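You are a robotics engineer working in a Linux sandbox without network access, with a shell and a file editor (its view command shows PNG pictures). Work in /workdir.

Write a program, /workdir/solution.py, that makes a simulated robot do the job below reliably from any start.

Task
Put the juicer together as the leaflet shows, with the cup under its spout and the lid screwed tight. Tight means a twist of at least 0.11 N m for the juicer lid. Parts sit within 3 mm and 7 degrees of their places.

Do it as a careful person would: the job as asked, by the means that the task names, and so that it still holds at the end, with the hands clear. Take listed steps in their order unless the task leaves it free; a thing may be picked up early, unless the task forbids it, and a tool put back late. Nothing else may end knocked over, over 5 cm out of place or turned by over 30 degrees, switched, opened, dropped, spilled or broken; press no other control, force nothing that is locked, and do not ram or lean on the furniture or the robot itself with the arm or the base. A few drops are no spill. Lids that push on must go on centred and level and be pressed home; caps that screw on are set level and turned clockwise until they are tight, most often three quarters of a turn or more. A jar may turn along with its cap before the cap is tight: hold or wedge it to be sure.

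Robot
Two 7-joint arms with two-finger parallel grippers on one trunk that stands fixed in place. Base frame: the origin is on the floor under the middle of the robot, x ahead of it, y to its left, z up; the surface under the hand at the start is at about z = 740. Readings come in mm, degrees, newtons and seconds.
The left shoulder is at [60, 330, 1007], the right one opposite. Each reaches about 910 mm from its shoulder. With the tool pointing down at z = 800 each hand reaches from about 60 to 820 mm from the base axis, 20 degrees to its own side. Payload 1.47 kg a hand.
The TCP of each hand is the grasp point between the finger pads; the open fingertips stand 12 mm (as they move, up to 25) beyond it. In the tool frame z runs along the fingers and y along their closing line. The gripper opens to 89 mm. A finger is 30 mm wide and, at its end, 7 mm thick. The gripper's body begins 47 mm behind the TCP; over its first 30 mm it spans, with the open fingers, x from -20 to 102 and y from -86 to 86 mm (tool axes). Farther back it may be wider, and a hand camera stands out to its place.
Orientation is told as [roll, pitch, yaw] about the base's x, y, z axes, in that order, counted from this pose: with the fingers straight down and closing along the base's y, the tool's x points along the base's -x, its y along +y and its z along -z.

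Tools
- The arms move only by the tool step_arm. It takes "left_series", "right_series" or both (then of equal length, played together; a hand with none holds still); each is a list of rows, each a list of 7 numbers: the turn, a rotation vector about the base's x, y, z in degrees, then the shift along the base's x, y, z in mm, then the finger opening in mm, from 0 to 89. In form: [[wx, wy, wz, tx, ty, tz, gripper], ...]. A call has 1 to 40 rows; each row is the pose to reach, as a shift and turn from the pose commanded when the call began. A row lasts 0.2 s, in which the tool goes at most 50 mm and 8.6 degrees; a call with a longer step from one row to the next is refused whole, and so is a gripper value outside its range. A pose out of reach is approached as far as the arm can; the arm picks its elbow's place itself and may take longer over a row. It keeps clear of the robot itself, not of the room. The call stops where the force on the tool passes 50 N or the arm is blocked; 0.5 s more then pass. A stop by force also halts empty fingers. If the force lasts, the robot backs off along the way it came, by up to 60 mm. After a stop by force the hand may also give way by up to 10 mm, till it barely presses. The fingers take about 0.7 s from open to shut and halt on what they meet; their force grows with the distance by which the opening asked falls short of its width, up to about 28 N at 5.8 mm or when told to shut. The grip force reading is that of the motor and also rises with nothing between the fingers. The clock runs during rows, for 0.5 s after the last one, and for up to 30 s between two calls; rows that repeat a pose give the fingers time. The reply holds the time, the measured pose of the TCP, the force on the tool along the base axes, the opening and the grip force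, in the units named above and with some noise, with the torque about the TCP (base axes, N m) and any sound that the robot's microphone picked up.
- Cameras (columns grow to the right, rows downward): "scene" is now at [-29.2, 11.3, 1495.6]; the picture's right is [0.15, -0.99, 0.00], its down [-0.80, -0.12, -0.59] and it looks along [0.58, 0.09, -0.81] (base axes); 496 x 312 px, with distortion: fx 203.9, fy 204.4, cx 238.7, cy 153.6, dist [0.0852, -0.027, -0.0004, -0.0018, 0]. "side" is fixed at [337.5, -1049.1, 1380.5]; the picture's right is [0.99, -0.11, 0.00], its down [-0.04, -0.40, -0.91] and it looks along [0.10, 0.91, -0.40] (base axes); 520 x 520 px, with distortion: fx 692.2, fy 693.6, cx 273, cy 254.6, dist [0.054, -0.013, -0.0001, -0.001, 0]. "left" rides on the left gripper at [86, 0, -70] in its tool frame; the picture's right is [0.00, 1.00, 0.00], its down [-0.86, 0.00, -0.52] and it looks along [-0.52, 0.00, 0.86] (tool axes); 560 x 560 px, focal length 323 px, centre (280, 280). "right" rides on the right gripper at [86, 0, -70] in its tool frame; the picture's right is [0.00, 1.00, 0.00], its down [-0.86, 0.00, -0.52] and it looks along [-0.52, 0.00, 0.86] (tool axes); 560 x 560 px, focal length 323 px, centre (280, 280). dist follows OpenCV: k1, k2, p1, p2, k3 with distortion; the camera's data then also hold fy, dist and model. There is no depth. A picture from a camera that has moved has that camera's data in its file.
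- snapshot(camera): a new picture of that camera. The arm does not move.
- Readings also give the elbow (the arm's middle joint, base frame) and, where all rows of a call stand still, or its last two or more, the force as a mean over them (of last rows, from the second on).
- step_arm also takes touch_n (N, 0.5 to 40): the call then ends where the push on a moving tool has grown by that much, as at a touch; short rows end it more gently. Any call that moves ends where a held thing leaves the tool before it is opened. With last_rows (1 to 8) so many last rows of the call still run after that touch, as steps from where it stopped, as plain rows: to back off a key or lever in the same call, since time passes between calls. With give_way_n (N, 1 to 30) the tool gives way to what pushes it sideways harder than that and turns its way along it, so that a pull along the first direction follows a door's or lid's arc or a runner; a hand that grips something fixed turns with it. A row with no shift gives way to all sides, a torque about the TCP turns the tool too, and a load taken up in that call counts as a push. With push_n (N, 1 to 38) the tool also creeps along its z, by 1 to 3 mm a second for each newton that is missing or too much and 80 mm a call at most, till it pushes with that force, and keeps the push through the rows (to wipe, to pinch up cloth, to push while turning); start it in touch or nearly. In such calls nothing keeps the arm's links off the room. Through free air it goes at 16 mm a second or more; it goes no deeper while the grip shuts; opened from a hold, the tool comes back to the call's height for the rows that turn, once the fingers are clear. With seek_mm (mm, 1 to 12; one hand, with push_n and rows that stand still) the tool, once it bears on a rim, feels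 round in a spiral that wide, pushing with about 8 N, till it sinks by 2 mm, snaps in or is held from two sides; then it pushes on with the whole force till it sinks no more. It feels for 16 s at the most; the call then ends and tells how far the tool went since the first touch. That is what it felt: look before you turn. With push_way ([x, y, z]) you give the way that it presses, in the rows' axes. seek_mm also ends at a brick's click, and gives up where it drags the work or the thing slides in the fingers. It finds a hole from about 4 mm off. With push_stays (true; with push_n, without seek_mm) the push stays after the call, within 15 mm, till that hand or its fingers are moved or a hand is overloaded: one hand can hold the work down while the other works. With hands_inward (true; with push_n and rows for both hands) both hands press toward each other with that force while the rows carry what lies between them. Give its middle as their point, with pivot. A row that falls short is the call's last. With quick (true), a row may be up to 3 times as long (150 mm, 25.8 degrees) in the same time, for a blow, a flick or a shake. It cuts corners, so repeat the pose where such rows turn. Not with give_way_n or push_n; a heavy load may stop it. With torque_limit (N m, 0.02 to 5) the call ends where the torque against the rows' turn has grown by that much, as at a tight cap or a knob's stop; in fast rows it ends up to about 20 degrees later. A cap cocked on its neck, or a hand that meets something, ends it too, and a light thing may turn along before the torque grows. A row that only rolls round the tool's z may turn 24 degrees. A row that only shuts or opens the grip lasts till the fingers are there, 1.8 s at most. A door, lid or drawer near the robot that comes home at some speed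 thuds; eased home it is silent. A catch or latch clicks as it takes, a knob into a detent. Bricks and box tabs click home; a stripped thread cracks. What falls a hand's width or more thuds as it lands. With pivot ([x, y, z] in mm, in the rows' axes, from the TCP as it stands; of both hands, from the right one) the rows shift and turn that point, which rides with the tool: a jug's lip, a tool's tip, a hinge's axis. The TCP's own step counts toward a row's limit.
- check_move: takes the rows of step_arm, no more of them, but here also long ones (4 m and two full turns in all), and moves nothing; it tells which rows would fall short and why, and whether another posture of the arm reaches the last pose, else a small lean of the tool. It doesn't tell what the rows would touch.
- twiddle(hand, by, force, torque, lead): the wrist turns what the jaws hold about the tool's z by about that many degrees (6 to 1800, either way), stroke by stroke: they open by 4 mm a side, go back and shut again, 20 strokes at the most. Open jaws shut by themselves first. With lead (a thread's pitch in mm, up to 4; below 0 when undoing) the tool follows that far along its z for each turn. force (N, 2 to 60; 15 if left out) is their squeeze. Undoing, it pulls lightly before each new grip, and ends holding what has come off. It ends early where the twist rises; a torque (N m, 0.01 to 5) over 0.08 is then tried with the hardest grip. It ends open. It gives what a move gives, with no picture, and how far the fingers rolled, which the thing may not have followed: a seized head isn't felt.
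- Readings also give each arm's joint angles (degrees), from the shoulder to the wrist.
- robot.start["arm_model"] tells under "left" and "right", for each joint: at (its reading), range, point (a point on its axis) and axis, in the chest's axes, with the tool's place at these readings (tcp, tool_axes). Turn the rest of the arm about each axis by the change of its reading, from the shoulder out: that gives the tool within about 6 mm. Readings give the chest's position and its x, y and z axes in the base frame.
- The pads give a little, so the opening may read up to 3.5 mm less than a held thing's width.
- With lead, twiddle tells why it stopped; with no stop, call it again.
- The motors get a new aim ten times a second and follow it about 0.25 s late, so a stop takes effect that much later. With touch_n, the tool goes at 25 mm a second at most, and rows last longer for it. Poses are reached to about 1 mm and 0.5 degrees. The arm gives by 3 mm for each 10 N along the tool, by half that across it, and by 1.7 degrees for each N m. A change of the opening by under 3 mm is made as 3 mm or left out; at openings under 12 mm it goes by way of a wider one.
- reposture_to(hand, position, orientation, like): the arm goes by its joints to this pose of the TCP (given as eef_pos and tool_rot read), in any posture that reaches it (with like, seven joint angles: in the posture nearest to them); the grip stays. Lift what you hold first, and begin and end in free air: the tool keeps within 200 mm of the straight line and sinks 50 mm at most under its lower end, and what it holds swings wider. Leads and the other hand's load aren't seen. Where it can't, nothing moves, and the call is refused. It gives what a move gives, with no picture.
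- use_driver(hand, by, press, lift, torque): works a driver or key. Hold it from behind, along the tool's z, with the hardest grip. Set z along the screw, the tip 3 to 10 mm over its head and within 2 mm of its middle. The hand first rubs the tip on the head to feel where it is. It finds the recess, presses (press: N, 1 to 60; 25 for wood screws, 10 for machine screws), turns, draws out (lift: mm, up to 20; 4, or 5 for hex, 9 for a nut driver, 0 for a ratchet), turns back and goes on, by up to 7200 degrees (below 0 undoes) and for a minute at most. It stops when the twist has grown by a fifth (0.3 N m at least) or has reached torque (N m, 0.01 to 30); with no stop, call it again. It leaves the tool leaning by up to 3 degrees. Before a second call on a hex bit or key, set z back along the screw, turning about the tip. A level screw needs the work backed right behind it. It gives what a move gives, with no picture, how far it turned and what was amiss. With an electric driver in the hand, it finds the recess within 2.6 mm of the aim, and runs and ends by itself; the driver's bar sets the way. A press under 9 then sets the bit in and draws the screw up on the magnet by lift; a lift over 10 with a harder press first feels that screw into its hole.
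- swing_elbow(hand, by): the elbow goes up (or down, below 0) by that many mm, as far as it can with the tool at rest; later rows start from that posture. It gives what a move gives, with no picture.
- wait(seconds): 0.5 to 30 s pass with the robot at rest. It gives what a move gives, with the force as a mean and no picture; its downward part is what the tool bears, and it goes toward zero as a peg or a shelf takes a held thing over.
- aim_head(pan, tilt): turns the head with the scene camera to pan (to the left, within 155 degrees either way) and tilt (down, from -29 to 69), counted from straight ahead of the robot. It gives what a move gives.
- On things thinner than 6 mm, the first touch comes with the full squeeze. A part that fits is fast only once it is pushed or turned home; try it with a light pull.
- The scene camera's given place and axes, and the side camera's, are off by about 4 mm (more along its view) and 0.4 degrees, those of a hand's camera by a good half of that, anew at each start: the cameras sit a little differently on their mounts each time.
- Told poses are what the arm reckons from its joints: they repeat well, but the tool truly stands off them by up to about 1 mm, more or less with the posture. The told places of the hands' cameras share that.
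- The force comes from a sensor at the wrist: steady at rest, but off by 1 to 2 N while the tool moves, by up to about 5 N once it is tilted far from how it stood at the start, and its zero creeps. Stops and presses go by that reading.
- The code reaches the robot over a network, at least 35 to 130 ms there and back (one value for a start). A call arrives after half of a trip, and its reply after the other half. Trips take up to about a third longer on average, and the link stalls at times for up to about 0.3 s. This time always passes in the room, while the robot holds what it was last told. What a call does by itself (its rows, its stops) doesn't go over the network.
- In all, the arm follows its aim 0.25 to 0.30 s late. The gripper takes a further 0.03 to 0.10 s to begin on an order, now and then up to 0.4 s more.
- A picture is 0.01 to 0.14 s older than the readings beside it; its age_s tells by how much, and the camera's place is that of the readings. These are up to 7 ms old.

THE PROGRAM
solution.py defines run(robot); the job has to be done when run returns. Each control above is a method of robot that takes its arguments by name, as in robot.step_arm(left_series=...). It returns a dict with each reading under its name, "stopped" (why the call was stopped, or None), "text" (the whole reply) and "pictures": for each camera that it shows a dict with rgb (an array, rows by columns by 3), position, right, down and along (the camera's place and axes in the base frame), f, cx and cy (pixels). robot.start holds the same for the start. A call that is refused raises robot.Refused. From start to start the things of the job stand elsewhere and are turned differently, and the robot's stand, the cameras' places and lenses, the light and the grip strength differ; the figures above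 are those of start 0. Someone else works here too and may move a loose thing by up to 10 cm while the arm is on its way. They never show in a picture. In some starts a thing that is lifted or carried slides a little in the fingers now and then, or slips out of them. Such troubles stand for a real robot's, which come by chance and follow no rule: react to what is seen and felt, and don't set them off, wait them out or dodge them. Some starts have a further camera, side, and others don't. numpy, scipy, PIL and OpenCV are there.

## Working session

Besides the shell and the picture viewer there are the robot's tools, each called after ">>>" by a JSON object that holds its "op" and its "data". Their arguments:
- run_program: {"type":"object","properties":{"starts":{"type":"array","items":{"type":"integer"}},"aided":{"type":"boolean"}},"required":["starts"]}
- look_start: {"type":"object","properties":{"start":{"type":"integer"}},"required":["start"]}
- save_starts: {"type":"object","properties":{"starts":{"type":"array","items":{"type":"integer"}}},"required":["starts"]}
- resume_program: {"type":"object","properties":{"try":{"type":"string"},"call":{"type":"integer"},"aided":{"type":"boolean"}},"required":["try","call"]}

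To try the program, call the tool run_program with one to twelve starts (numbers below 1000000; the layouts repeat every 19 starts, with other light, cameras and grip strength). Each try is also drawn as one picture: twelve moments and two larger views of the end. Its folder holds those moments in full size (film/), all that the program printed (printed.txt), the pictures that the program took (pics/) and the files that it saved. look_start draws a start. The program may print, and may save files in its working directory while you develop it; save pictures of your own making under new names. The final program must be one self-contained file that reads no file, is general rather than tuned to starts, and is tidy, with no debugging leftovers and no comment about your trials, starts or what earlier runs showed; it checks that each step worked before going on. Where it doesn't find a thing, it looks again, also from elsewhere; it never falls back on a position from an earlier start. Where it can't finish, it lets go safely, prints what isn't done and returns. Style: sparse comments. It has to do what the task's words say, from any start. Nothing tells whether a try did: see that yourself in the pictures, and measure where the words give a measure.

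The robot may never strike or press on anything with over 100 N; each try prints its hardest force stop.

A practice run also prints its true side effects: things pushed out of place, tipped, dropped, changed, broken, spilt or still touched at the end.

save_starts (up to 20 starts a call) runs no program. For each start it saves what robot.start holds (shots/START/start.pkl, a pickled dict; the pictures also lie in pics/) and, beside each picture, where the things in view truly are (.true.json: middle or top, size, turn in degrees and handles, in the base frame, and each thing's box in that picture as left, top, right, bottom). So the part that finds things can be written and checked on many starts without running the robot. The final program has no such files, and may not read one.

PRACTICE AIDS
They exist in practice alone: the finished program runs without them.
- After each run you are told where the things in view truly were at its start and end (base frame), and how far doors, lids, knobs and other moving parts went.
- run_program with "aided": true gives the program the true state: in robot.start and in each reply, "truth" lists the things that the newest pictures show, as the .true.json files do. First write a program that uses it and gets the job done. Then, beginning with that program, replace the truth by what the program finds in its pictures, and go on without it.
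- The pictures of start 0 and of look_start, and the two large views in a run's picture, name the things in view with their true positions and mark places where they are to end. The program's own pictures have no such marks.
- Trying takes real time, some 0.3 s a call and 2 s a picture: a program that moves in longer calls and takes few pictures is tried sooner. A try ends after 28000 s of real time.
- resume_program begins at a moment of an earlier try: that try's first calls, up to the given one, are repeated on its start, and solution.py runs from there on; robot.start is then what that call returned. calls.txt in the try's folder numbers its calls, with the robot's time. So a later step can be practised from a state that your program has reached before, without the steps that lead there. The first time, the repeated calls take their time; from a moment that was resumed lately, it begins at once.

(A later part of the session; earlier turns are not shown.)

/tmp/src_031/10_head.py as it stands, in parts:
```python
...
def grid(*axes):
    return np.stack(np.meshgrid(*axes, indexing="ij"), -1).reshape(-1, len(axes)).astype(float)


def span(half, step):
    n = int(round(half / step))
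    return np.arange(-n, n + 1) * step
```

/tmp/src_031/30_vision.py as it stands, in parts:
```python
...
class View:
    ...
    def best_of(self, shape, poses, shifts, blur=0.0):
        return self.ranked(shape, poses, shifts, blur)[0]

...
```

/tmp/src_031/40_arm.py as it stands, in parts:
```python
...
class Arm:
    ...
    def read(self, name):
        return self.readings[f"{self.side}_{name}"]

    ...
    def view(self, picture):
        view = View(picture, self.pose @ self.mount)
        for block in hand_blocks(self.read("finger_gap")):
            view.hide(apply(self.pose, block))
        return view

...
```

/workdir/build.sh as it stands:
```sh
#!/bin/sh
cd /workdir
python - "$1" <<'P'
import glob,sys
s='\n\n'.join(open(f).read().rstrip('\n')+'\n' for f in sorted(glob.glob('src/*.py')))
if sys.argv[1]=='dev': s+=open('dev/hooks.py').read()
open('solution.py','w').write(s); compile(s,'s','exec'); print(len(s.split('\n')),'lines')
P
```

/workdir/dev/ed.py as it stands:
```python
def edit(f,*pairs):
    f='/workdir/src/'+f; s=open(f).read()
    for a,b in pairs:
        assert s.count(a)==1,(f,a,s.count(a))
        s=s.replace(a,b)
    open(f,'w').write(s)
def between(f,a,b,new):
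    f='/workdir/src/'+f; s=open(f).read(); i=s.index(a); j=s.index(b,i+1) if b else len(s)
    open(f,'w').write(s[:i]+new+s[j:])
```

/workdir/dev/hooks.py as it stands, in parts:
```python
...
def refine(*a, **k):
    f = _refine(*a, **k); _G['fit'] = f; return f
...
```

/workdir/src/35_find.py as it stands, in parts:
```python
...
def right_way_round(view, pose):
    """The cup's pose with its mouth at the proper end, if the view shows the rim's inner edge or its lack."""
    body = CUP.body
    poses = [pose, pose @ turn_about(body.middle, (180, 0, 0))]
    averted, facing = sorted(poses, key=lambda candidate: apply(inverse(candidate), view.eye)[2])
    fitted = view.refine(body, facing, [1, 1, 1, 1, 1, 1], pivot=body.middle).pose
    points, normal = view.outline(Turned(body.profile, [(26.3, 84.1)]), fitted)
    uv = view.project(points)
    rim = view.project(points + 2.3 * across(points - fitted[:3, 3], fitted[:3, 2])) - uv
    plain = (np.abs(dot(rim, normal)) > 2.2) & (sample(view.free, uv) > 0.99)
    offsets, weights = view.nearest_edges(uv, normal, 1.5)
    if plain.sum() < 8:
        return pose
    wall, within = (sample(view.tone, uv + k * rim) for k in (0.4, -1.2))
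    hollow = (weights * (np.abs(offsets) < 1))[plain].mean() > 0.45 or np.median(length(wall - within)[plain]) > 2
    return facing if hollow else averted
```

```bash
cd /workdir && time python /tmp/t5.py; cat dev/lib.py | head -70
```

```text
037_right 0.84 [ 1.   47.    0.93  7.14  0.5   3.95  0.67]
041_right 0.8 [ 1.   47.    1.    7.03  0.37  3.77  0.58]
047_right 0.8 [ 1.   47.    0.91  7.07  0.57  3.96  0.68]
050_right 0.8 [ 1.   47.    0.98  6.55  0.49  3.62  0.58]
056_right 0.81 [ 1.   47.    0.93  6.85  0.54  3.9   0.68]
063_right 0.91 [ 1.    0.   -1.    2.15  1.77  1.1   0.09]
066_right 0.85 [ 1.    0.   -1.    2.28  2.36  1.14  0.07]
124_left 0.67 [374.  64. 740.] [ 1.   47.    0.25  0.36  0.19 -0.01  0.86]
134_right 0.62 [378.  65. 740.] [ 1.   47.    0.22  0.45  0.14 -0.14  0.83]
137_right 0.59 [377.  64. 739.] [ 1.   47.    0.01  0.23  0.2  -0.07  0.87]
194_left 0.79 [375.  70. 741.] [ 1.   47.    0.81  4.97  1.34  2.87  0.83]
197_left 0.78 [375.  70. 741.] [ 1.   47.    0.66  3.57  0.84  2.16  0.75]
024_start16 20 tilt 90 [ 1.   19.    0.67  1.16  0.17  0.58  0.24]
024_start16 21 tilt 90 [ 0.    0.   -1.    0.4   0.4   0.08 -0.21]
024_start16 22 tilt 90 [ 0.    0.   -1.    0.68  0.38  0.03 -0.16]
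024_start16 27 tilt 180 [ 1.   47.    0.    0.61  0.4  -0.4   0.64]
024_start16 28 tilt 180 [ 1.   47.    0.03  0.61  0.45 -0.42  0.55]
025_start0 17 tilt 100 [ 0.   31.    0.3   1.01  0.28 -0.73  0.34]
025_start0 18 tilt 100 [ 0.   36.    0.14  0.99  0.33 -0.67  0.41]
025_start0 21 tilt 90 [ 1.   47.    0.6   2.21  0.35  1.12  0.63]
025_start0 22 tilt 90 [ 1.   47.    0.71  2.55  0.31  1.29  0.69]
030_start11 10 tilt 90 [ 0.   33.    0.39  0.49  0.13  0.14  0.38]
030_start11 11 tilt 90 [ 0.   38.    0.37  0.52  0.19  0.17  0.43]
030_start11 14 tilt 90 [ 1.    0.   -1.    0.36  0.3  -0.12 -0.08]
030_start11 15 tilt 90 [ 1.    0.   -1.    0.28  0.24 -0.06 -0.04]
030_start11 16 tilt 90 [ 1.    0.   -1.    0.54  0.3  -0.32 -0.13]
213
[[ 0.   36.    0.44  3.22  0.26  1.74  0.42]
 [ 1.   47.    0.59  3.88  0.31  2.2   0.55]
 [ 1.   47.    0.74  4.64  0.36  2.64  0.58]
 [ 1.   47.    0.91  6.14  0.59  3.5   0.76]
 [ 1.   47.    1.    7.54  1.16  4.29  0.92]
 [ 1.   47.    1.   10.29  1.92  5.71  0.98]]
import sys,glob,pickle,os,json
sys.path.insert(0,'/workdir/dev')
for _f in sorted(glob.glob('/workdir/src/*.py')): exec(compile(open(_f).read(),_f,'exec'))
import meas
from base import rpy
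def calib(p):
    f=camera_mount(p); return f.pose,f.support
PART={p.name:p for p in THINGS}
def start(s): return pickle.load(open(f'/workdir/shots/{s}/start.pkl','rb'))
def tool(rep,h): return frame(rep[h+'_eef_pos'],rpy(*rep[h+'_tool_rot']))
def told(p): return frame(p['position'],np.stack([p['right'],p['down'],p['along']],1))
NAMES=dict(motor='juicer motor',cup='juice cup',bowl='juicer bowl',cage='wiper cage',sieve='juicer sieve',auger='juicer auger',lid='juicer lid',pusher='food pusher')
def true_pose(t):
    k=[a for a,b in NAMES.items() if b==t['name']][0]
    c=np.array(t['centre'],float)-{'motor':41,'bowl':24}.get(k,0)*heading(t['yaw']); c[2]=t['foot_top_z'][0]
    return upright(c,t['yaw'])
def draw(v,shape,pose,w=None,size=560,g=.65,col=(0,255,255),extra=()):
    P,n=v.outline(shape,pose); uv=v.project(P); c=(uv.min(0)+uv.max(0))/2; h=w or (uv.max(0)-uv.min(0)).max()*.6; k=size/2/h
    M=np.array([[k,0,size/2-k*c[0]],[0,k,size/2-k*c[1]]])
    im=meas.gam(cv2.warpAffine(v.rgb.astype(np.uint8),M,(size,size),flags=cv2.INTER_CUBIC),g).copy()
    for sh,po,cl in [(shape,pose,col),*extra]:
        uv=v.project(v.outline(sh,po)[0]); fr=sample(v.free,uv)>.99
        for a,f in zip(uv@M[:,:2].T+M[:,2],fr): cv2.circle(im,(int(a[0]*16),int(a[1]*16)),18,cl if f else (255,0,255),-1,cv2.LINE_AA,4)
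    return im[::-1,::-1]
_M=pickle.load(open('/workdir/dev/mounts.pkl','rb'))
def mount(s,h):
    if (s,h) not in _M: _M[s,h]=calib(start(s)['pictures'][h])[0]
    return _M[s,h]
def view(run,n,mode=0):
    d=meas.load(run,n); h=d['cam']; s=int(run.split('start')[1]); T=tool(d['rep'],h)
    v=View(d['pic'],T@mount(s,h)); v.tool=T; v.hand=h; v.gap=d['rep'][h+'_finger_gap']; v.told=told(d['pic'])
    v.truth={k:true_pose(t) for k,b in NAMES.items() for t in (d['truth'].values() if 'truth' in d else things(s)) if t['name']==b}
    return v
def things(s):
    o={}
    for f in glob.glob(f'/workdir/shots/{s}/pics/*.true.json'):
        for t in json.load(open(f))['things']: o[t['name']]=t
    return list(o.values())
def snapview(run,n,hand=True):
    d=meas.load(run,n); h=d['cam']; T=tool(d['rep'],h)
    v=View(d['pic'],T@d['mount']); v.tool=T; v.d=d; v.name=f'{run}#{n}'
    if hand:
        for b in hand_blocks(d['rep'][h+'_finger_gap']): v.hide(apply(T,b))
    return v
def snaps(run,pat='*'): return [int(os.path.basename(f)[5:8]) for f in sorted(glob.glob(f'/workdir/runs/{run}/snap_*{pat}*'))]
def draw(v,shape,pose,w=None,size=560,g=.65,col=(0,255,255),extra=()):
    P,n=v.outline(shape,pose); uv=v.project(P); c=(uv.min(0)+uv.max(0))/2; h=w or (uv.max(0)-uv.min(0)).max()*.65; k=size/2/h
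    M=np.array([[k,0,size/2-k*c[0]],[0,k,size/2-k*c[1]]])
    im=meas.gam(cv2.warpAffine(v.rgb.astype(np.uint8),M,(size,size),flags=cv2.INTER_CUBIC),g).copy()
    for sh,po,cl in [(shape,pose,col),*extra]:
        uv=v.project(v.outline(sh,po)[0]); fr=sample(v.free,uv)>.99
        for a,f in zip(uv@M[:,:2].T+M[:,2],fr): cv2.circle(im,(int(a[0]*16),int(a[1]*16)),18,cl if f else (255,0,255),-1,cv2.LINE_AA,4)
    return im[::-1,::-1]
def fit_true(v,p):
    t=v.d['truth'][NAMES[p.name]]; c=np.array(t['centre'],float)
    po=v.best_of(p.body,tipped(p.body.middle,c,[t['tilt']],5),grid(span(6,1),span(6,1),[0]))
    return v.refine(p.body,po,[3,3,1,2,2,4],pivot=p.body.middle)
def colour_at(v,p,pose):
    i,o,z=p.patch; P=apply(pose,np.vstack([circle(r,z,24)[0] for r in np.linspace(i,o,5)[1:]]))
    rgb=(sample(v.rgb,v.project(P))+2)/(np.median(v.rgb[::4,::4][v.free[::4,::4]>0],axis=0)+2)
    return np.median(np.stack([rgb.mean(-1),rgb[:,0]/rgb[:,1],rgb[:,1]/rgb[:,2]],1),axis=0).round(2)
real	2m9.988s
user	2m9.970s
sys	0m0.148s
```

```bash
cd /workdir && cat > /tmp/e1.py <<'E'
exec(open('/workdir/dev/ed.py').read())
edit('35_find.py',("""    fitted = view.refine(body, facing, [1, 1, 1, 1, 1, 1], pivot=body.middle).pose
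""","""    rough = view.best_of(body, [facing], grid(span(3, 1), span(3, 1), span(4, 1)))
    fitted = view.refine(body, rough, [1, 1, 1, 1, 1, 1], pivot=body.middle).pose
"""))
E
python /tmp/e1.py; time python /tmp/t12.py
```

```text
037_right [ 601.19 -412.35  740.  ] 8.537736462515939e-07
041_right [ 601.39 -411.99  740.  ] 1.4787793334710982e-06
047_right [ 600.97 -412.27  740.  ] 8.537736462515939e-07
050_right [ 601.13 -412.15  740.  ] 8.537736462515939e-07
056_right [ 600.98 -412.09  740.  ] 1.2074182697257333e-06
124_left [373.67  64.24 782.15] 179.99999914622634
134_right [377.35  64.45 782.15] 180.0
137_right [377.2   64.43 782.15] 179.99999914622634
194_left [375.33  70.25 782.15] 1.4787793334710982e-06
197_left [375.38  70.51 782.15] 0.0
022_start18 9 0 0 9.2
022_start18 11 0 0 4.3
022_start18 20 0 0 7.4
022_start18 21 0 0 6.8
022_start18 35 0 180 1.2
024_start17 24 91 109 648.1
024_start17 25 91 81 666.0
026_start119 9 0 5 27.1
234
real	0m37.076s
user	0m37.303s
sys	0m0.224s
```

```bash
cd /workdir && awk 'length>120' src/*.py; ./build.sh final && tail -12 solution.py && grep -n "truth\|open(\|pickle" solution.py; cat dev/judge.py; cat dev/ends.py
```

```text
1548 lines
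            self.park(other)


def run(robot):
    job = Job(robot)
    for stage in (job.assemble, job.clear_hands):
        try:
            stage()
        except Trouble as trouble:
            print(f"Stopped: {trouble}.")
    missing = [part.name for part in STEPS if part not in job.placed]
    print(f"Not in place: {', '.join(missing)}." if missing else "The juicer is assembled and its lid is tight.")
import sys,numpy as np
# each row: start, motor x y yaw, cup x y z, bowl x y z yaw, then x y z of cage, sieve, auger, pusher, lid
for l in sys.stdin:
    v=np.array(l.split(),float)
    if not len(v): continue
    u=lambda a:np.array([np.cos(np.radians(a)),np.sin(np.radians(a))])
    ax=v[1:3]-41*u(v[3]); cup=v[4:6]-ax-110*u(v[3]); bowl=v[7:9]-24*u(v[10])-ax; rest=v[11:].reshape(5,3)
    print(int(v[0]),'cup %.1f'%np.hypot(*cup),'bowl %.1f yaw %+.0f'%(np.hypot(*bowl),(v[10]-v[3]+180)%360-180),'others',np.hypot(*(rest[:,:2]-ax).T).round(1),'dz',np.r_[v[6],v[9],rest[:,2]]-[794,902,893,899,907,1001,977])
import sys,glob
from PIL import Image,ImageDraw
ds=sorted(glob.glob(f'/workdir/runs/{sys.argv[1]}_start*')); W=330; n=4
m=Image.new('RGB',(W*n,W*((len(ds)+n-1)//n)))
for i,d in enumerate(ds):
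    f=sorted(glob.glob(d+'/pics/*.png'))[-1]; im=Image.open(f).convert('RGB').crop((40,40,520,520)).resize((W,W),Image.LANCZOS)
    ImageDraw.Draw(im).text((4,4),d.split('start')[1],fill=(255,255,0)); m.paste(im,(i%n*W,i//n*W))
m.save('/tmp/ends.png')
```

>>> {"op": "run_program", "data": {"starts": [2001,2002,2003,2004,2005,2006,2007,2008,2009,2010,2011,2012]}}

```text
start 2001: the program ran to its end; ended at 399 s after 227 calls; force stops 0; side effects: none; picture: runs/035_start2001/film.png
truly, at the start (base frame, mm): juicer motor middle [504.0, 57.0, 816.0], turned 27.0 degrees; juice cup middle [762.0, -319.0, 782.0], turned 131.0 degrees; juicer bowl middle [566.0, 348.0, 782.0], turned -92.0 degrees; wiper cage middle [408.0, 265.0, 768.0], turned -2.0 degrees; juicer sieve middle [629.0, -171.0, 774.0], turned -72.0 degrees; juicer auger middle [374.0, 389.0, 778.0], turned 46.0 degrees; food pusher middle [494.0, -319.0, 786.0], turned 97.0 degrees; juicer lid middle [421.0, -154.0, 783.0], turned 173.0 degrees
truly, at the end (base frame, mm): juicer motor middle [504.0, 57.0, 816.0], turned 27.0 degrees; juice cup middle [566.0, 89.0, 794.0], turned 78.0 degrees; juicer bowl middle [489.0, 50.0, 902.0], turned 27.0 degrees; wiper cage middle [467.0, 38.0, 893.0], turned -26.0 degrees; juicer sieve middle [467.0, 39.0, 899.0], turned -45.0 degrees; juicer auger middle [467.0, 38.0, 907.0], turned 14.0 degrees; food pusher middle [466.0, 39.0, 1001.0], turned 134.0 degrees; juicer lid middle [467.0, 39.0, 977.0], turned -81.0 degrees; carrying handle middle [395.0, 635.0, 830.0], turned -90.0 degrees; lolly stick middle [445.0, 635.0, 809.0], turned -90.0 degrees; lolly stick middle [505.0, 635.0, 809.0], turned -90.0 degrees; lolly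 stick middle [565.0, 635.0, 809.0], turned -90.0 degrees; stick holder middle [520.0, 635.0, 780.0], turned -90.0 degrees
Setback: the cup is not where it was.
The juicer is assembled and its lid is tight.

start 2002: the program ran to its end; ended at 384 s after 214 calls; force stops 0; side effects: none; picture: runs/035_start2002/film.png
truly, at the start (base frame, mm): juicer motor middle [459.0, 24.0, 816.0], turned 177.0 degrees; juice cup middle [674.0, -296.0, 782.0], turned 179.0 degrees; juicer bowl middle [441.0, 237.0, 782.0], turned -108.0 degrees; wiper cage middle [415.0, 478.0, 768.0], turned -152.0 degrees; juicer sieve middle [509.0, -184.0, 774.0], turned -136.0 degrees; juicer auger middle [233.0, 90.0, 778.0], turned -80.0 degrees; food pusher middle [360.0, -130.0, 786.0], turned -141.0 degrees; juicer lid middle [312.0, -255.0, 783.0], turned -174.0 degrees
truly, at the end (base frame, mm): juicer motor middle [459.0, 25.0, 816.0], turned 176.0 degrees; juice cup middle [389.0, 30.0, 794.0], turned 118.0 degrees; juicer bowl middle [476.0, 23.0, 902.0], turned 176.0 degrees; wiper cage middle [500.0, 22.0, 893.0], turned 152.0 degrees; juicer sieve middle [500.0, 22.0, 899.0], turned -121.0 degrees; juicer auger middle [500.0, 22.0, 907.0], turned -65.0 degrees; food pusher middle [500.0, 21.0, 1001.0], turned -114.0 degrees; juicer lid middle [500.0, 22.0, 977.0], turned -48.0 degrees; carrying handle middle [295.0, 635.0, 830.0], turned -90.0 degrees; lolly stick middle [345.0, 635.0, 809.0], turned -90.0 degrees; lolly stick middle [405.0, 635.0, 809.0], turned -90.0 degrees; lolly stick middle [465.0, 635.0, 809.0], turned -90.0 degrees; lolly stick middle [525.0, 635.0, 809.0], turned -90.0 degrees; stick holder middle [420.0,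 635.0, 780.0], turned -90.0 degrees
The juicer is assembled and its lid is tight.

start 2003: the program ran to its end; ended at 790 s after 374 calls; force stops 0; side effects: none; picture: runs/035_start2003/film.png
truly, at the start (base frame, mm): juicer motor middle [466.0, 78.0, 816.0], turned 87.0 degrees; juice cup middle [632.0, 123.0, 782.0], turned -96.0 degrees; juicer bowl middle [591.0, 446.0, 782.0], turned 14.0 degrees; wiper cage middle [674.0, 246.0, 768.0], turned -97.0 degrees; juicer sieve middle [683.0, -116.0, 774.0], turned 78.0 degrees; juicer auger middle [419.0, 335.0, 778.0], turned 42.0 degrees; food pusher middle [521.0, -196.0, 786.0], turned 3.0 degrees; juicer lid middle [378.0, -216.0, 783.0], turned 142.0 degrees
truly, at the end (base frame, mm): juicer motor middle [466.0, 78.0, 816.0], turned 87.0 degrees; juice cup middle [470.0, 147.0, 794.0], turned -99.0 degrees; juicer bowl middle [466.0, 61.0, 902.0], turned 87.0 degrees; wiper cage middle [466.0, 38.0, 893.0], turned -117.0 degrees; juicer sieve middle [465.0, 37.0, 899.0], turned 97.0 degrees; juicer auger middle [465.0, 37.0, 907.0], turned -81.0 degrees; food pusher middle [465.0, 38.0, 1001.0], turned 30.0 degrees; juicer lid middle [465.0, 37.0, 977.0], turned -109.0 degrees; carrying handle middle [395.0, 685.0, 830.0], turned -90.0 degrees; lolly stick middle [445.0, 685.0, 809.0], turned -90.0 degrees; lolly stick middle [505.0, 685.0, 809.0], turned -90.0 degrees; lolly stick middle [565.0, 685.0, 809.0], turned -90.0 degrees
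Setback: the auger slipped out of the fingers.
Setback: the auger slipped out of the fingers.
Setback: the auger slipped out of the fingers.
The juicer is assembled and its lid is tight.

start 2004: the program ran to its end; ended at 450 s after 234 calls; force stops 0; side effects: none; picture: runs/035_start2004/film.png
truly, at the start (base frame, mm): juicer motor middle [477.0, -91.0, 816.0], turned -4.0 degrees; juice cup middle [533.0, -436.0, 782.0], turned 11.0 degrees; juicer bowl middle [524.0, 221.0, 782.0], turned 46.0 degrees; wiper cage middle [289.0, 12.0, 768.0], turned -95.0 degrees; juicer sieve middle [562.0, -312.0, 774.0], turned 107.0 degrees; juicer auger middle [302.0, 328.0, 778.0], turned -5.0 degrees; food pusher middle [304.0, -418.0, 786.0], turned 129.0 degrees; juicer lid middle [340.0, -290.0, 783.0], turned 85.0 degrees
truly, at the end (base frame, mm): juicer motor middle [477.0, -91.0, 816.0], turned -4.0 degrees; juice cup middle [547.0, -96.0, 794.0], turned -22.0 degrees; juicer bowl middle [460.0, -89.0, 902.0], turned -4.0 degrees; wiper cage middle [436.0, -87.0, 893.0], turned -87.0 degrees; juicer sieve middle [436.0, -88.0, 899.0], turned 134.0 degrees; juicer auger middle [437.0, -88.0, 907.0], turned -28.0 degrees; food pusher middle [436.0, -87.0, 1001.0], turned -176.0 degrees; juicer lid middle [436.0, -88.0, 978.0], turned -167.0 degrees; carrying handle middle [295.0, 535.0, 830.0], turned -90.0 degrees; lolly stick middle [345.0, 535.0, 809.0], turned -90.0 degrees; lolly stick middle [405.0, 535.0, 809.0], turned -90.0 degrees; lolly stick middle [465.0, 535.0, 809.0], turned -90.0 degrees; lolly stick middle [525.0, 535.0, 809.0], turned -90.0 degrees; stick holder middle [420.0, 535.0, 780.0], turned -90.0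 degrees
Setback: the sieve is not where it was.
The juicer is assembled and its lid is tight.

start 2005: the program ran to its end; ended at 1144 s after 404 calls; force stops 0; side effects: none; picture: runs/035_start2005/film.png
truly, at the start (base frame, mm): juicer motor middle [604.0, 83.0, 816.0], turned -112.0 degrees; juice cup middle [617.0, -264.0, 782.0], turned -42.0 degrees; juicer bowl middle [653.0, 359.0, 782.0], turned 138.0 degrees; wiper cage middle [432.0, 214.0, 768.0], turned -92.0 degrees; juicer sieve middle [583.0, -121.0, 774.0], turned -175.0 degrees; juicer auger middle [491.0, 359.0, 778.0], turned -139.0 degrees; food pusher middle [480.0, -159.0, 786.0], turned -88.0 degrees; juicer lid middle [407.0, -46.0, 783.0], turned -174.0 degrees; carrying handle middle [395.0, 685.0, 830.0], turned -90.0 degrees; lolly stick middle [505.0, 685.0, 809.0], turned -90.0 degrees; lolly stick middle [445.0, 685.0, 809.0], turned -90.0 degrees; lolly stick middle [565.0, 685.0, 809.0], turned -90.0 degrees; lolly stick middle [625.0, 685.0, 809.0], turned -90.0 degrees
truly, at the end (base frame, mm): juicer motor middle [603.0, 83.0, 816.0], turned -112.0 degrees; juice cup middle [577.0, 19.0, 794.0], turned -14.0 degrees; juicer bowl middle [609.0, 98.0, 902.0], turned -115.0 degrees; wiper cage middle [618.0, 120.0, 893.0], turned -98.0 degrees; juicer sieve middle [619.0, 120.0, 899.0], turned -151.0 degrees; juicer auger middle [619.0, 121.0, 907.0], turned 82.0 degrees; food pusher middle [620.0, 119.0, 1001.0], turned -21.0 degrees; juicer lid middle [619.0, 120.0, 977.0], turned -60.0 degrees; carrying handle middle [395.0, 685.0, 830.0], turned -90.0 degrees; lolly stick middle [445.0, 685.0, 809.0], turned -90.0 degrees; lolly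 stick middle [505.0, 685.0, 809.0], turned -90.0 degrees; lolly stick middle [565.0, 685.0, 809.0], turned -90.0 degrees
Setback: the bowl slipped out of the fingers.
Setback: the bowl can't be put down as it is held.
Setback: the auger slipped out of the fingers.
Setback: the auger slipped out of the fingers.
The juicer is assembled and its lid is tight.

start 2006: the program ran to its end; ended at 419 s after 238 calls; force stops 0; side effects: none; picture: runs/035_start2006/film.png
truly, at the start (base frame, mm): juicer motor middle [597.0, -76.0, 816.0], turned -129.0 degrees; juice cup middle [648.0, -416.0, 782.0], turned -9.0 degrees; juicer bowl middle [515.0, 160.0, 782.0], turned -169.0 degrees; wiper cage middle [401.0, 2.0, 768.0], turned 85.0 degrees; juicer sieve middle [654.0, -294.0, 774.0], turned -116.0 degrees; juicer auger middle [440.0, 336.0, 778.0], turned -45.0 degrees; food pusher middle [534.0, -395.0, 786.0], turned -105.0 degrees; juicer lid middle [382.0, -159.0, 783.0], turned -4.0 degrees
truly, at the end (base frame, mm): juicer motor middle [597.0, -76.0, 816.0], turned -129.0 degrees; juice cup middle [554.0, -130.0, 794.0], turned 13.0 degrees; juicer bowl middle [607.0, -63.0, 902.0], turned -131.0 degrees; wiper cage middle [623.0, -45.0, 893.0], turned 64.0 degrees; juicer sieve middle [624.0, -45.0, 899.0], turned -97.0 degrees; juicer auger middle [623.0, -45.0, 907.0], turned -106.0 degrees; food pusher middle [624.0, -44.0, 1001.0], turned -154.0 degrees; juicer lid middle [623.0, -45.0, 977.0], turned 85.0 degrees; carrying handle middle [395.0, 535.0, 830.0], turned -90.0 degrees; lolly stick middle [445.0, 535.0, 809.0], turned -90.0 degrees; lolly stick middle [505.0, 535.0, 809.0], turned -90.0 degrees;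 lolly stick middle [565.0, 535.0, 809.0], turned -90.0 degrees; stick holder middle [520.0, 535.0, 780.0], turned -90.0 degrees; lolly stick middle [625.0, 535.0, 809.0], turned -90.0 degrees
The juicer is assembled and its lid is tight.

start 2007: the program ran to its end; ended at 404 s after 229 calls; force stops 0; side effects: none; picture: runs/035_start2007/film.png
truly, at the start (base frame, mm): juicer motor middle [613.0, 71.0, 816.0], turned -90.0 degrees; juice cup middle [476.0, -7.0, 782.0], turned -1.0 degrees; juicer bowl middle [570.0, 315.0, 782.0], turned -136.0 degrees; wiper cage middle [373.0, 378.0, 768.0], turned -55.0 degrees; juicer sieve middle [603.0, -131.0, 774.0], turned 58.0 degrees; juicer auger middle [344.0, 95.0, 778.0], turned 178.0 degrees; food pusher middle [436.0, 170.0, 786.0], turned -10.0 degrees; juicer lid middle [422.0, -157.0, 783.0], turned -88.0 degrees; carrying handle middle [345.0, 685.0, 830.0], turned -90.0 degrees; lolly stick middle [395.0, 685.0, 809.0], turned -90.0 degrees; lolly stick middle [455.0, 685.0, 809.0], turned -90.0 degrees; lolly stick middle [515.0, 685.0, 809.0], turned -90.0 degrees
truly, at the end (base frame, mm): juicer motor middle [612.0, 71.0, 816.0], turned -90.0 degrees; juice cup middle [614.0, 2.0, 794.0], turned -1.0 degrees; juicer bowl middle [612.0, 87.0, 902.0], turned -92.0 degrees; wiper cage middle [614.0, 111.0, 893.0], turned -86.0 degrees; juicer sieve middle [613.0, 111.0, 899.0], turned 97.0 degrees; juicer auger middle [613.0, 112.0, 907.0], turned -164.0 degrees; food pusher middle [613.0, 111.0, 1001.0], turned -12.0 degrees; juicer lid middle [613.0, 111.0, 977.0], turned 20.0 degrees; carrying handle middle [345.0, 685.0, 830.0], turned -90.0 degrees; lolly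 stick middle [395.0, 685.0, 809.0], turned -90.0 degrees; lolly stick middle [455.0, 685.0, 809.0], turned -90.0 degrees; lolly stick middle [515.0, 685.0, 809.0], turned -90.0 degrees; napkin middle [467.0, -691.0, 757.0], its own corners [[493.0, -604.0, 741.0], [493.0, -728.0, 756.0], [501.0, -843.0, 741.0], [374.0, -628.0, 741.0]], 35% lying open; lolly stick middle [575.0, 685.0, 809.0], turned -90.0 degrees; stick holder middle [470.0, 685.0, 780.0], turned -90.0 degrees
The juicer is assembled and its lid is tight.

start 2008: the program ran to its end; ended at 1014 s after 434 calls; force stops 0; side effects: none; picture: runs/035_start2008/film.png
truly, at the start (base frame, mm): juicer motor middle [501.0, -38.0, 816.0], turned -167.0 degrees; juice cup middle [602.0, -413.0, 782.0], turned 34.0 degrees; juicer bowl middle [627.0, 241.0, 782.0], turned -171.0 degrees; wiper cage middle [407.0, 207.0, 768.0], turned 134.0 degrees; juicer sieve middle [572.0, -292.0, 774.0], turned -174.0 degrees; juicer auger middle [368.0, 346.0, 778.0], turned 100.0 degrees; food pusher middle [374.0, -343.0, 786.0], turned -133.0 degrees; juicer lid middle [370.0, -216.0, 783.0], turned -90.0 degrees
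truly, at the end (base frame, mm): juicer motor middle [501.0, -37.0, 816.0], turned -167.0 degrees; juice cup middle [433.0, -52.0, 794.0], turned 56.0 degrees; juicer bowl middle [517.0, -32.0, 902.0], turned -168.0 degrees; wiper cage middle [540.0, -27.0, 893.0], turned 117.0 degrees; juicer sieve middle [541.0, -27.0, 899.0], turned -151.0 degrees; juicer auger middle [541.0, -28.0, 907.0], turned 125.0 degrees; food pusher middle [541.0, -27.0, 1001.0], turned -109.0 degrees; juicer lid middle [540.0, -27.0, 977.0], turned 13.0 degrees; carrying handle middle [345.0, 585.0, 830.0], turned -90.0 degrees; lolly stick middle [395.0, 585.0, 809.0], turned -90.0 degrees; lolly stick middle [455.0, 585.0, 809.0], turned -90.0 degrees; lolly stick middle [515.0, 585.0, 809.0], turned -90.0 degrees; lolly stick middle [575.0, 585.0, 809.0], turned -90.0 degrees; stick holder middle [470.0, 585.0, 780.0], turned -90.0 degrees
Setback: the cup is not where it was.
Setback: the auger slipped out of the fingers.
Setback: the auger slipped out of the fingers.
Setback: the auger slipped out of the fingers.
Setback: the lid slipped out of the fingers.
The juicer is assembled and its lid is tight.

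start 2009: the program ran to its end; ended at 583 s after 304 calls; force stops 0; side effects: none; picture: runs/035_start2009/film.png
truly, at the start (base frame, mm): juicer motor middle [504.0, 32.0, 816.0], turned 7.0 degrees; juice cup middle [552.0, -321.0, 782.0], turned 22.0 degrees; juicer bowl middle [508.0, 422.0, 782.0], turned 82.0 degrees; wiper cage middle [406.0, 232.0, 768.0], turned 170.0 degrees; juicer sieve middle [631.0, -168.0, 774.0], turned 15.0 degrees; juicer auger middle [671.0, 40.0, 778.0], turned -175.0 degrees; food pusher middle [440.0, -124.0, 786.0], turned -99.0 degrees; juicer lid middle [419.0, -265.0, 783.0], turned 4.0 degrees
truly, at the end (base frame, mm): juicer motor middle [504.0, 32.0, 816.0], turned 6.0 degrees; juice cup middle [573.0, 39.0, 794.0], turned 17.0 degrees; juicer bowl middle [488.0, 29.0, 902.0], turned 6.0 degrees; wiper cage middle [464.0, 27.0, 893.0], turned 159.0 degrees; juicer sieve middle [464.0, 27.0, 899.0], turned 34.0 degrees; juicer auger middle [464.0, 27.0, 907.0], turned 174.0 degrees; food pusher middle [465.0, 27.0, 1001.0], turned -82.0 degrees; juicer lid middle [464.0, 27.0, 977.0], turned 135.0 degrees; carrying handle middle [395.0, 635.0, 830.0], turned -90.0 degrees; lolly stick middle [445.0, 635.0, 809.0], turned -90.0 degrees; lolly stick middle [505.0, 635.0, 809.0], turned -90.0 degrees; lolly stick middle [565.0, 635.0, 809.0], turned -90.0 degrees; stick holder middle [520.0, 635.0, 780.0], turned -90.0 degrees
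Setback: the cup slipped out of the fingers.
The juicer is assembled and its lid is tight.

start 2010: the program ran to its end; ended at 517 s after 243 calls; force stops 0; side effects: none; picture: runs/035_start2010/film.png
truly, at the start (base frame, mm): juicer motor middle [491.0, 9.0, 816.0], turned 102.0 degrees; juice cup middle [563.0, -327.0, 782.0], turned 93.0 degrees; juicer bowl middle [489.0, 265.0, 782.0], turned 128.0 degrees; wiper cage middle [310.0, -22.0, 768.0], turned -161.0 degrees; juicer sieve middle [574.0, -196.0, 774.0], turned -82.0 degrees; juicer auger middle [273.0, 228.0, 778.0], turned -175.0 degrees; food pusher middle [458.0, -225.0, 786.0], turned -138.0 degrees; juicer lid middle [303.0, -251.0, 783.0], turned -4.0 degrees
truly, at the end (base frame, mm): juicer motor middle [492.0, 9.0, 816.0], turned 102.0 degrees; juice cup middle [477.0, 77.0, 794.0], turned 85.0 degrees; juicer bowl middle [495.0, -8.0, 902.0], turned 102.0 degrees; wiper cage middle [499.0, -31.0, 893.0], turned -149.0 degrees; juicer sieve middle [500.0, -31.0, 899.0], turned -70.0 degrees; juicer auger middle [500.0, -31.0, 907.0], turned 158.0 degrees; food pusher middle [501.0, -31.0, 1001.0], turned -116.0 degrees; juicer lid middle [500.0, -31.0, 977.0], turned 118.0 degrees; carrying handle middle [295.0, 635.0, 830.0], turned -90.0 degrees; lolly stick middle [345.0, 635.0, 809.0], turned -90.0 degrees; lolly stick middle [405.0, 635.0, 809.0], turned -90.0 degrees; lolly stick middle [465.0, 635.0, 809.0], turned -90.0 degrees; lolly stick middle [525.0, 635.0, 809.0], turned -90.0 degrees; stick holder middle [420.0, 635.0, 780.0], turned -90.0 degrees
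Setback: the bowl is not where it was.
The juicer is assembled and its lid is tight.

start 2011: the program ran to its end; ended at 495 s after 240 calls; force stops 0; side effects: none; picture: runs/035_start2011/film.png
truly, at the start (base frame, mm): juicer motor middle [565.0, 17.0, 816.0], turned 101.0 degrees; juice cup middle [475.0, -158.0, 782.0], turned 174.0 degrees; juicer bowl middle [606.0, 239.0, 782.0], turned -86.0 degrees; wiper cage middle [400.0, 315.0, 768.0], turned 88.0 degrees; juicer sieve middle [595.0, -265.0, 774.0], turned 163.0 degrees; juicer auger middle [415.0, 441.0, 778.0], turned 88.0 degrees; food pusher middle [332.0, -21.0, 786.0], turned -161.0 degrees; juicer lid middle [341.0, -168.0, 783.0], turned 10.0 degrees
truly, at the end (base frame, mm): juicer motor middle [565.0, 17.0, 816.0], turned 101.0 degrees; juice cup middle [553.0, 84.0, 794.0], turned 175.0 degrees; juicer bowl middle [569.0, 0.0, 902.0], turned 99.0 degrees; wiper cage middle [573.0, -23.0, 893.0], turned 58.0 degrees; juicer sieve middle [572.0, -23.0, 899.0], turned -178.0 degrees; juicer auger middle [573.0, -24.0, 907.0], turned 41.0 degrees; food pusher middle [572.0, -24.0, 1001.0], turned -179.0 degrees; juicer lid middle [572.0, -24.0, 977.0], turned 100.0 degrees; carrying handle middle [345.0, 635.0, 830.0], turned -90.0 degrees; lolly stick middle [395.0, 635.0, 809.0], turned -90.0 degrees; lolly stick middle [455.0, 635.0, 809.0], turned -90.0 degrees; lolly stick middle [515.0, 635.0, 809.0], turned -90.0 degrees; stick holder middle [470.0, 635.0, 780.0], turned -90.0 degrees; lolly stick middle [575.0, 635.0, 809.0], turned -90.0 degrees
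Setback: the bowl slipped out of the fingers.
The juicer is assembled and its lid is tight.

start 2012: the program ran to its end; ended at 444 s after 244 calls; force stops 0; side effects: none; picture: runs/035_start2012/film.png
truly, at the start (base frame, mm): juicer motor middle [611.0, 140.0, 816.0], turned -71.0 degrees; juice cup middle [454.0, -102.0, 782.0], turned 91.0 degrees; juicer bowl middle [532.0, 529.0, 782.0], turned 117.0 degrees; wiper cage middle [398.0, 207.0, 768.0], turned -61.0 degrees; juicer sieve middle [577.0, -75.0, 774.0], turned 169.0 degrees; juicer auger middle [407.0, 366.0, 778.0], turned -128.0 degrees; food pusher middle [693.0, -198.0, 786.0], turned 11.0 degrees; juicer lid middle [398.0, 52.0, 783.0], turned 83.0 degrees
truly, at the end (base frame, mm): juicer motor middle [609.0, 140.0, 816.0], turned -72.0 degrees; juice cup middle [631.0, 75.0, 794.0], turned 90.0 degrees; juicer bowl middle [604.0, 157.0, 902.0], turned -73.0 degrees; wiper cage middle [597.0, 180.0, 893.0], turned -61.0 degrees; juicer sieve middle [596.0, 180.0, 899.0], turned -172.0 degrees; juicer auger middle [596.0, 179.0, 907.0], turned -139.0 degrees; food pusher middle [597.0, 180.0, 1001.0], turned 70.0 degrees; juicer lid middle [596.0, 180.0, 977.0], turned -169.0 degrees; carrying handle middle [395.0, 735.0, 830.0], turned -90.0 degrees; lolly stick middle [445.0, 735.0, 809.0], turned -90.0 degrees; lolly stick middle [505.0, 735.0, 809.0], turned -90.0 degrees; napkin middle [517.0, -641.0, 757.0], its own corners [[543.0, -554.0, 741.0], [543.0, -678.0, 756.0], [551.0, -792.0, 741.0], [424.0, -578.0, 741.0]], 35% lying open
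The juicer is assembled and its lid is tight.
```

```bash
cd /workdir && cp solution.py /tmp/solution_035.py && rm -rf /tmp/src_035 && cp -r src /tmp/src_035 && python dev/judge.py <<'E'
2001 504 57 27 566 89 794 489 50 902 27 467 38 893 467 39 899 467 38 907 466 39 1001 467 39 977
2002 459 25 176 389 30 794 476 23 902 176 500 22 893 500 22 899 500 22 907 500 21 1001 500 22 977
2003 466 78 87 470 147 794 466 61 902 87 466 38 893 465 37 899 465 37 907 465 38 1001 465 37 977
2004 477 -91 -4 547 -96 794 460 -89 902 -4 436 -87 893 436 -88 899 437 -88 907 436 -87 1001 436 -88 978
2005 603 83 -112 577 19 794 609 98 902 -115 618 120 893 619 120 899 619 121 907 620 119 1001 619 120 977
2006 597 -76 -129 554 -130 794 607 -63 902 -131 623 -45 893 624 -45 899 623 -45 907 624 -44 1001 623 -45 977
2007 612 71 -90 614 2 794 612 87 902 -92 614 111 893 613 111 899 613 112 907 613 111 1001 613 111 977
2008 501 -37 -167 433 -52 794 517 -32 902 -168 540 -27 893 541 -27 899 541 -28 907 541 -27 1001 540 -27 977
2009 504 32 6 573 39 794 488 29 902 6 464 27 893 464 27 899 464 27 907 465 27 1001 464 27 977
2010 492 9 102 477 77 794 495 -8 902 102 499 -31 893 500 -31 899 500 -31 907 501 -31 1001 500 -31 977
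2011 565 17 101 553 84 794 569 0 902 99 573 -23 893 572 -23 899 573 -24 907 572 -24 1001 572 -24 977
2012 609 140 -72 631 75 794 604 157 902 -73 597 180 893 596 180 899 596 179 907 597 180 1001 596 180 977
E
python dev/ends.py 035; grep -h -i "twiddle" runs/035_start2001/calls.txt | head; tail -30 runs/035_start2003/calls.txt | cut -c1-200
```

```text
2001 cup 0.9 bowl 0.7 yaw +0 others [0.6 0.8 0.6 1.6 0.8] dz [0. 0. 0. 0. 0. 0. 0.]
2002 cup 1.2 bowl 0.8 yaw +0 others [0.2 0.2 0.2 1.1 0.2] dz [0. 0. 0. 0. 0. 0. 0.]
2003 cup 0.4 bowl 0.9 yaw +0 others [2.3 1.1 1.1 1.5 1.1] dz [0. 0. 0. 0. 0. 0. 0.]
2004 cup 1.2 bowl 0.8 yaw +0 others [1.1 0.2 0.9 1.1 0.2] dz [0. 0. 0. 0. 0. 0. 1.]
2005 cup 0.2 bowl 1.5 yaw -3 others [1.1 1.2 0.6 2.6 1.2] dz [0. 0. 0. 0. 0. 0. 0.]
2006 cup 0.6 bowl 0.8 yaw -2 others [0.9 1.5 0.9 1.2 0.9] dz [0. 0. 0. 0. 0. 0. 0.]
2007 cup 2.0 bowl 1.3 yaw -2 others [2.2 1.4 1.  1.4 1.4] dz [0. 0. 0. 0. 0. 0. 0.]
2008 cup 0.9 bowl 0.9 yaw -1 others [1.2 0.8 0.2 0.8 1.2] dz [0. 0. 0. 0. 0. 0. 0.]
2009 cup 0.4 bowl 1.5 yaw +0 others [1.1 1.1 1.1 1.9 1.1] dz [0. 0. 0. 0. 0. 0. 0.]
2010 cup 0.8 bowl 0.7 yaw +0 others [1.5 0.5 0.5 0.5 0.5] dz [0. 0. 0. 0. 0. 0. 0.]
2011 cup 1.4 bowl 0.5 yaw -2 others [0.3 0.9 0.8 1.1 1.1] dz [0. 0. 0. 0. 0. 0. 0.]
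2012 cup 0.9 bowl 1.2 yaw -1 others [1.2 1.1 0.3 1.2 1.1] dz [0. 0. 0. 0. 0. 0. 0.]
188 336.5 s twiddle
345 748.3 s step_arm
346 749.4 s wait
347 749.5 s snapshot
348 750.9 s step_arm
349 752.0 s wait
350 752.1 s snapshot
351 753.0 s step_arm
352 755.0 s step_arm
353 756.4 s step_arm
354 758.0 s step_arm
355 759.1 s wait
356 759.1 s snapshot
357 762.0 s step_arm
358 764.6 s step_arm
359 765.7 s wait
360 765.8 s snapshot
361 767.0 s step_arm
362 771.3 s step_arm
363 772.7 s step_arm
364 774.5 s step_arm
365 775.5 s step_arm
366 776.5 s wait
367 776.6 s snapshot
368 778.1 s step_arm
369 780.0 s step_arm
370 781.1 s reposture_to
371 782.2 s wait
372 782.2 s snapshot
373 787.9 s step_arm
374 790.4 s reposture_to
```

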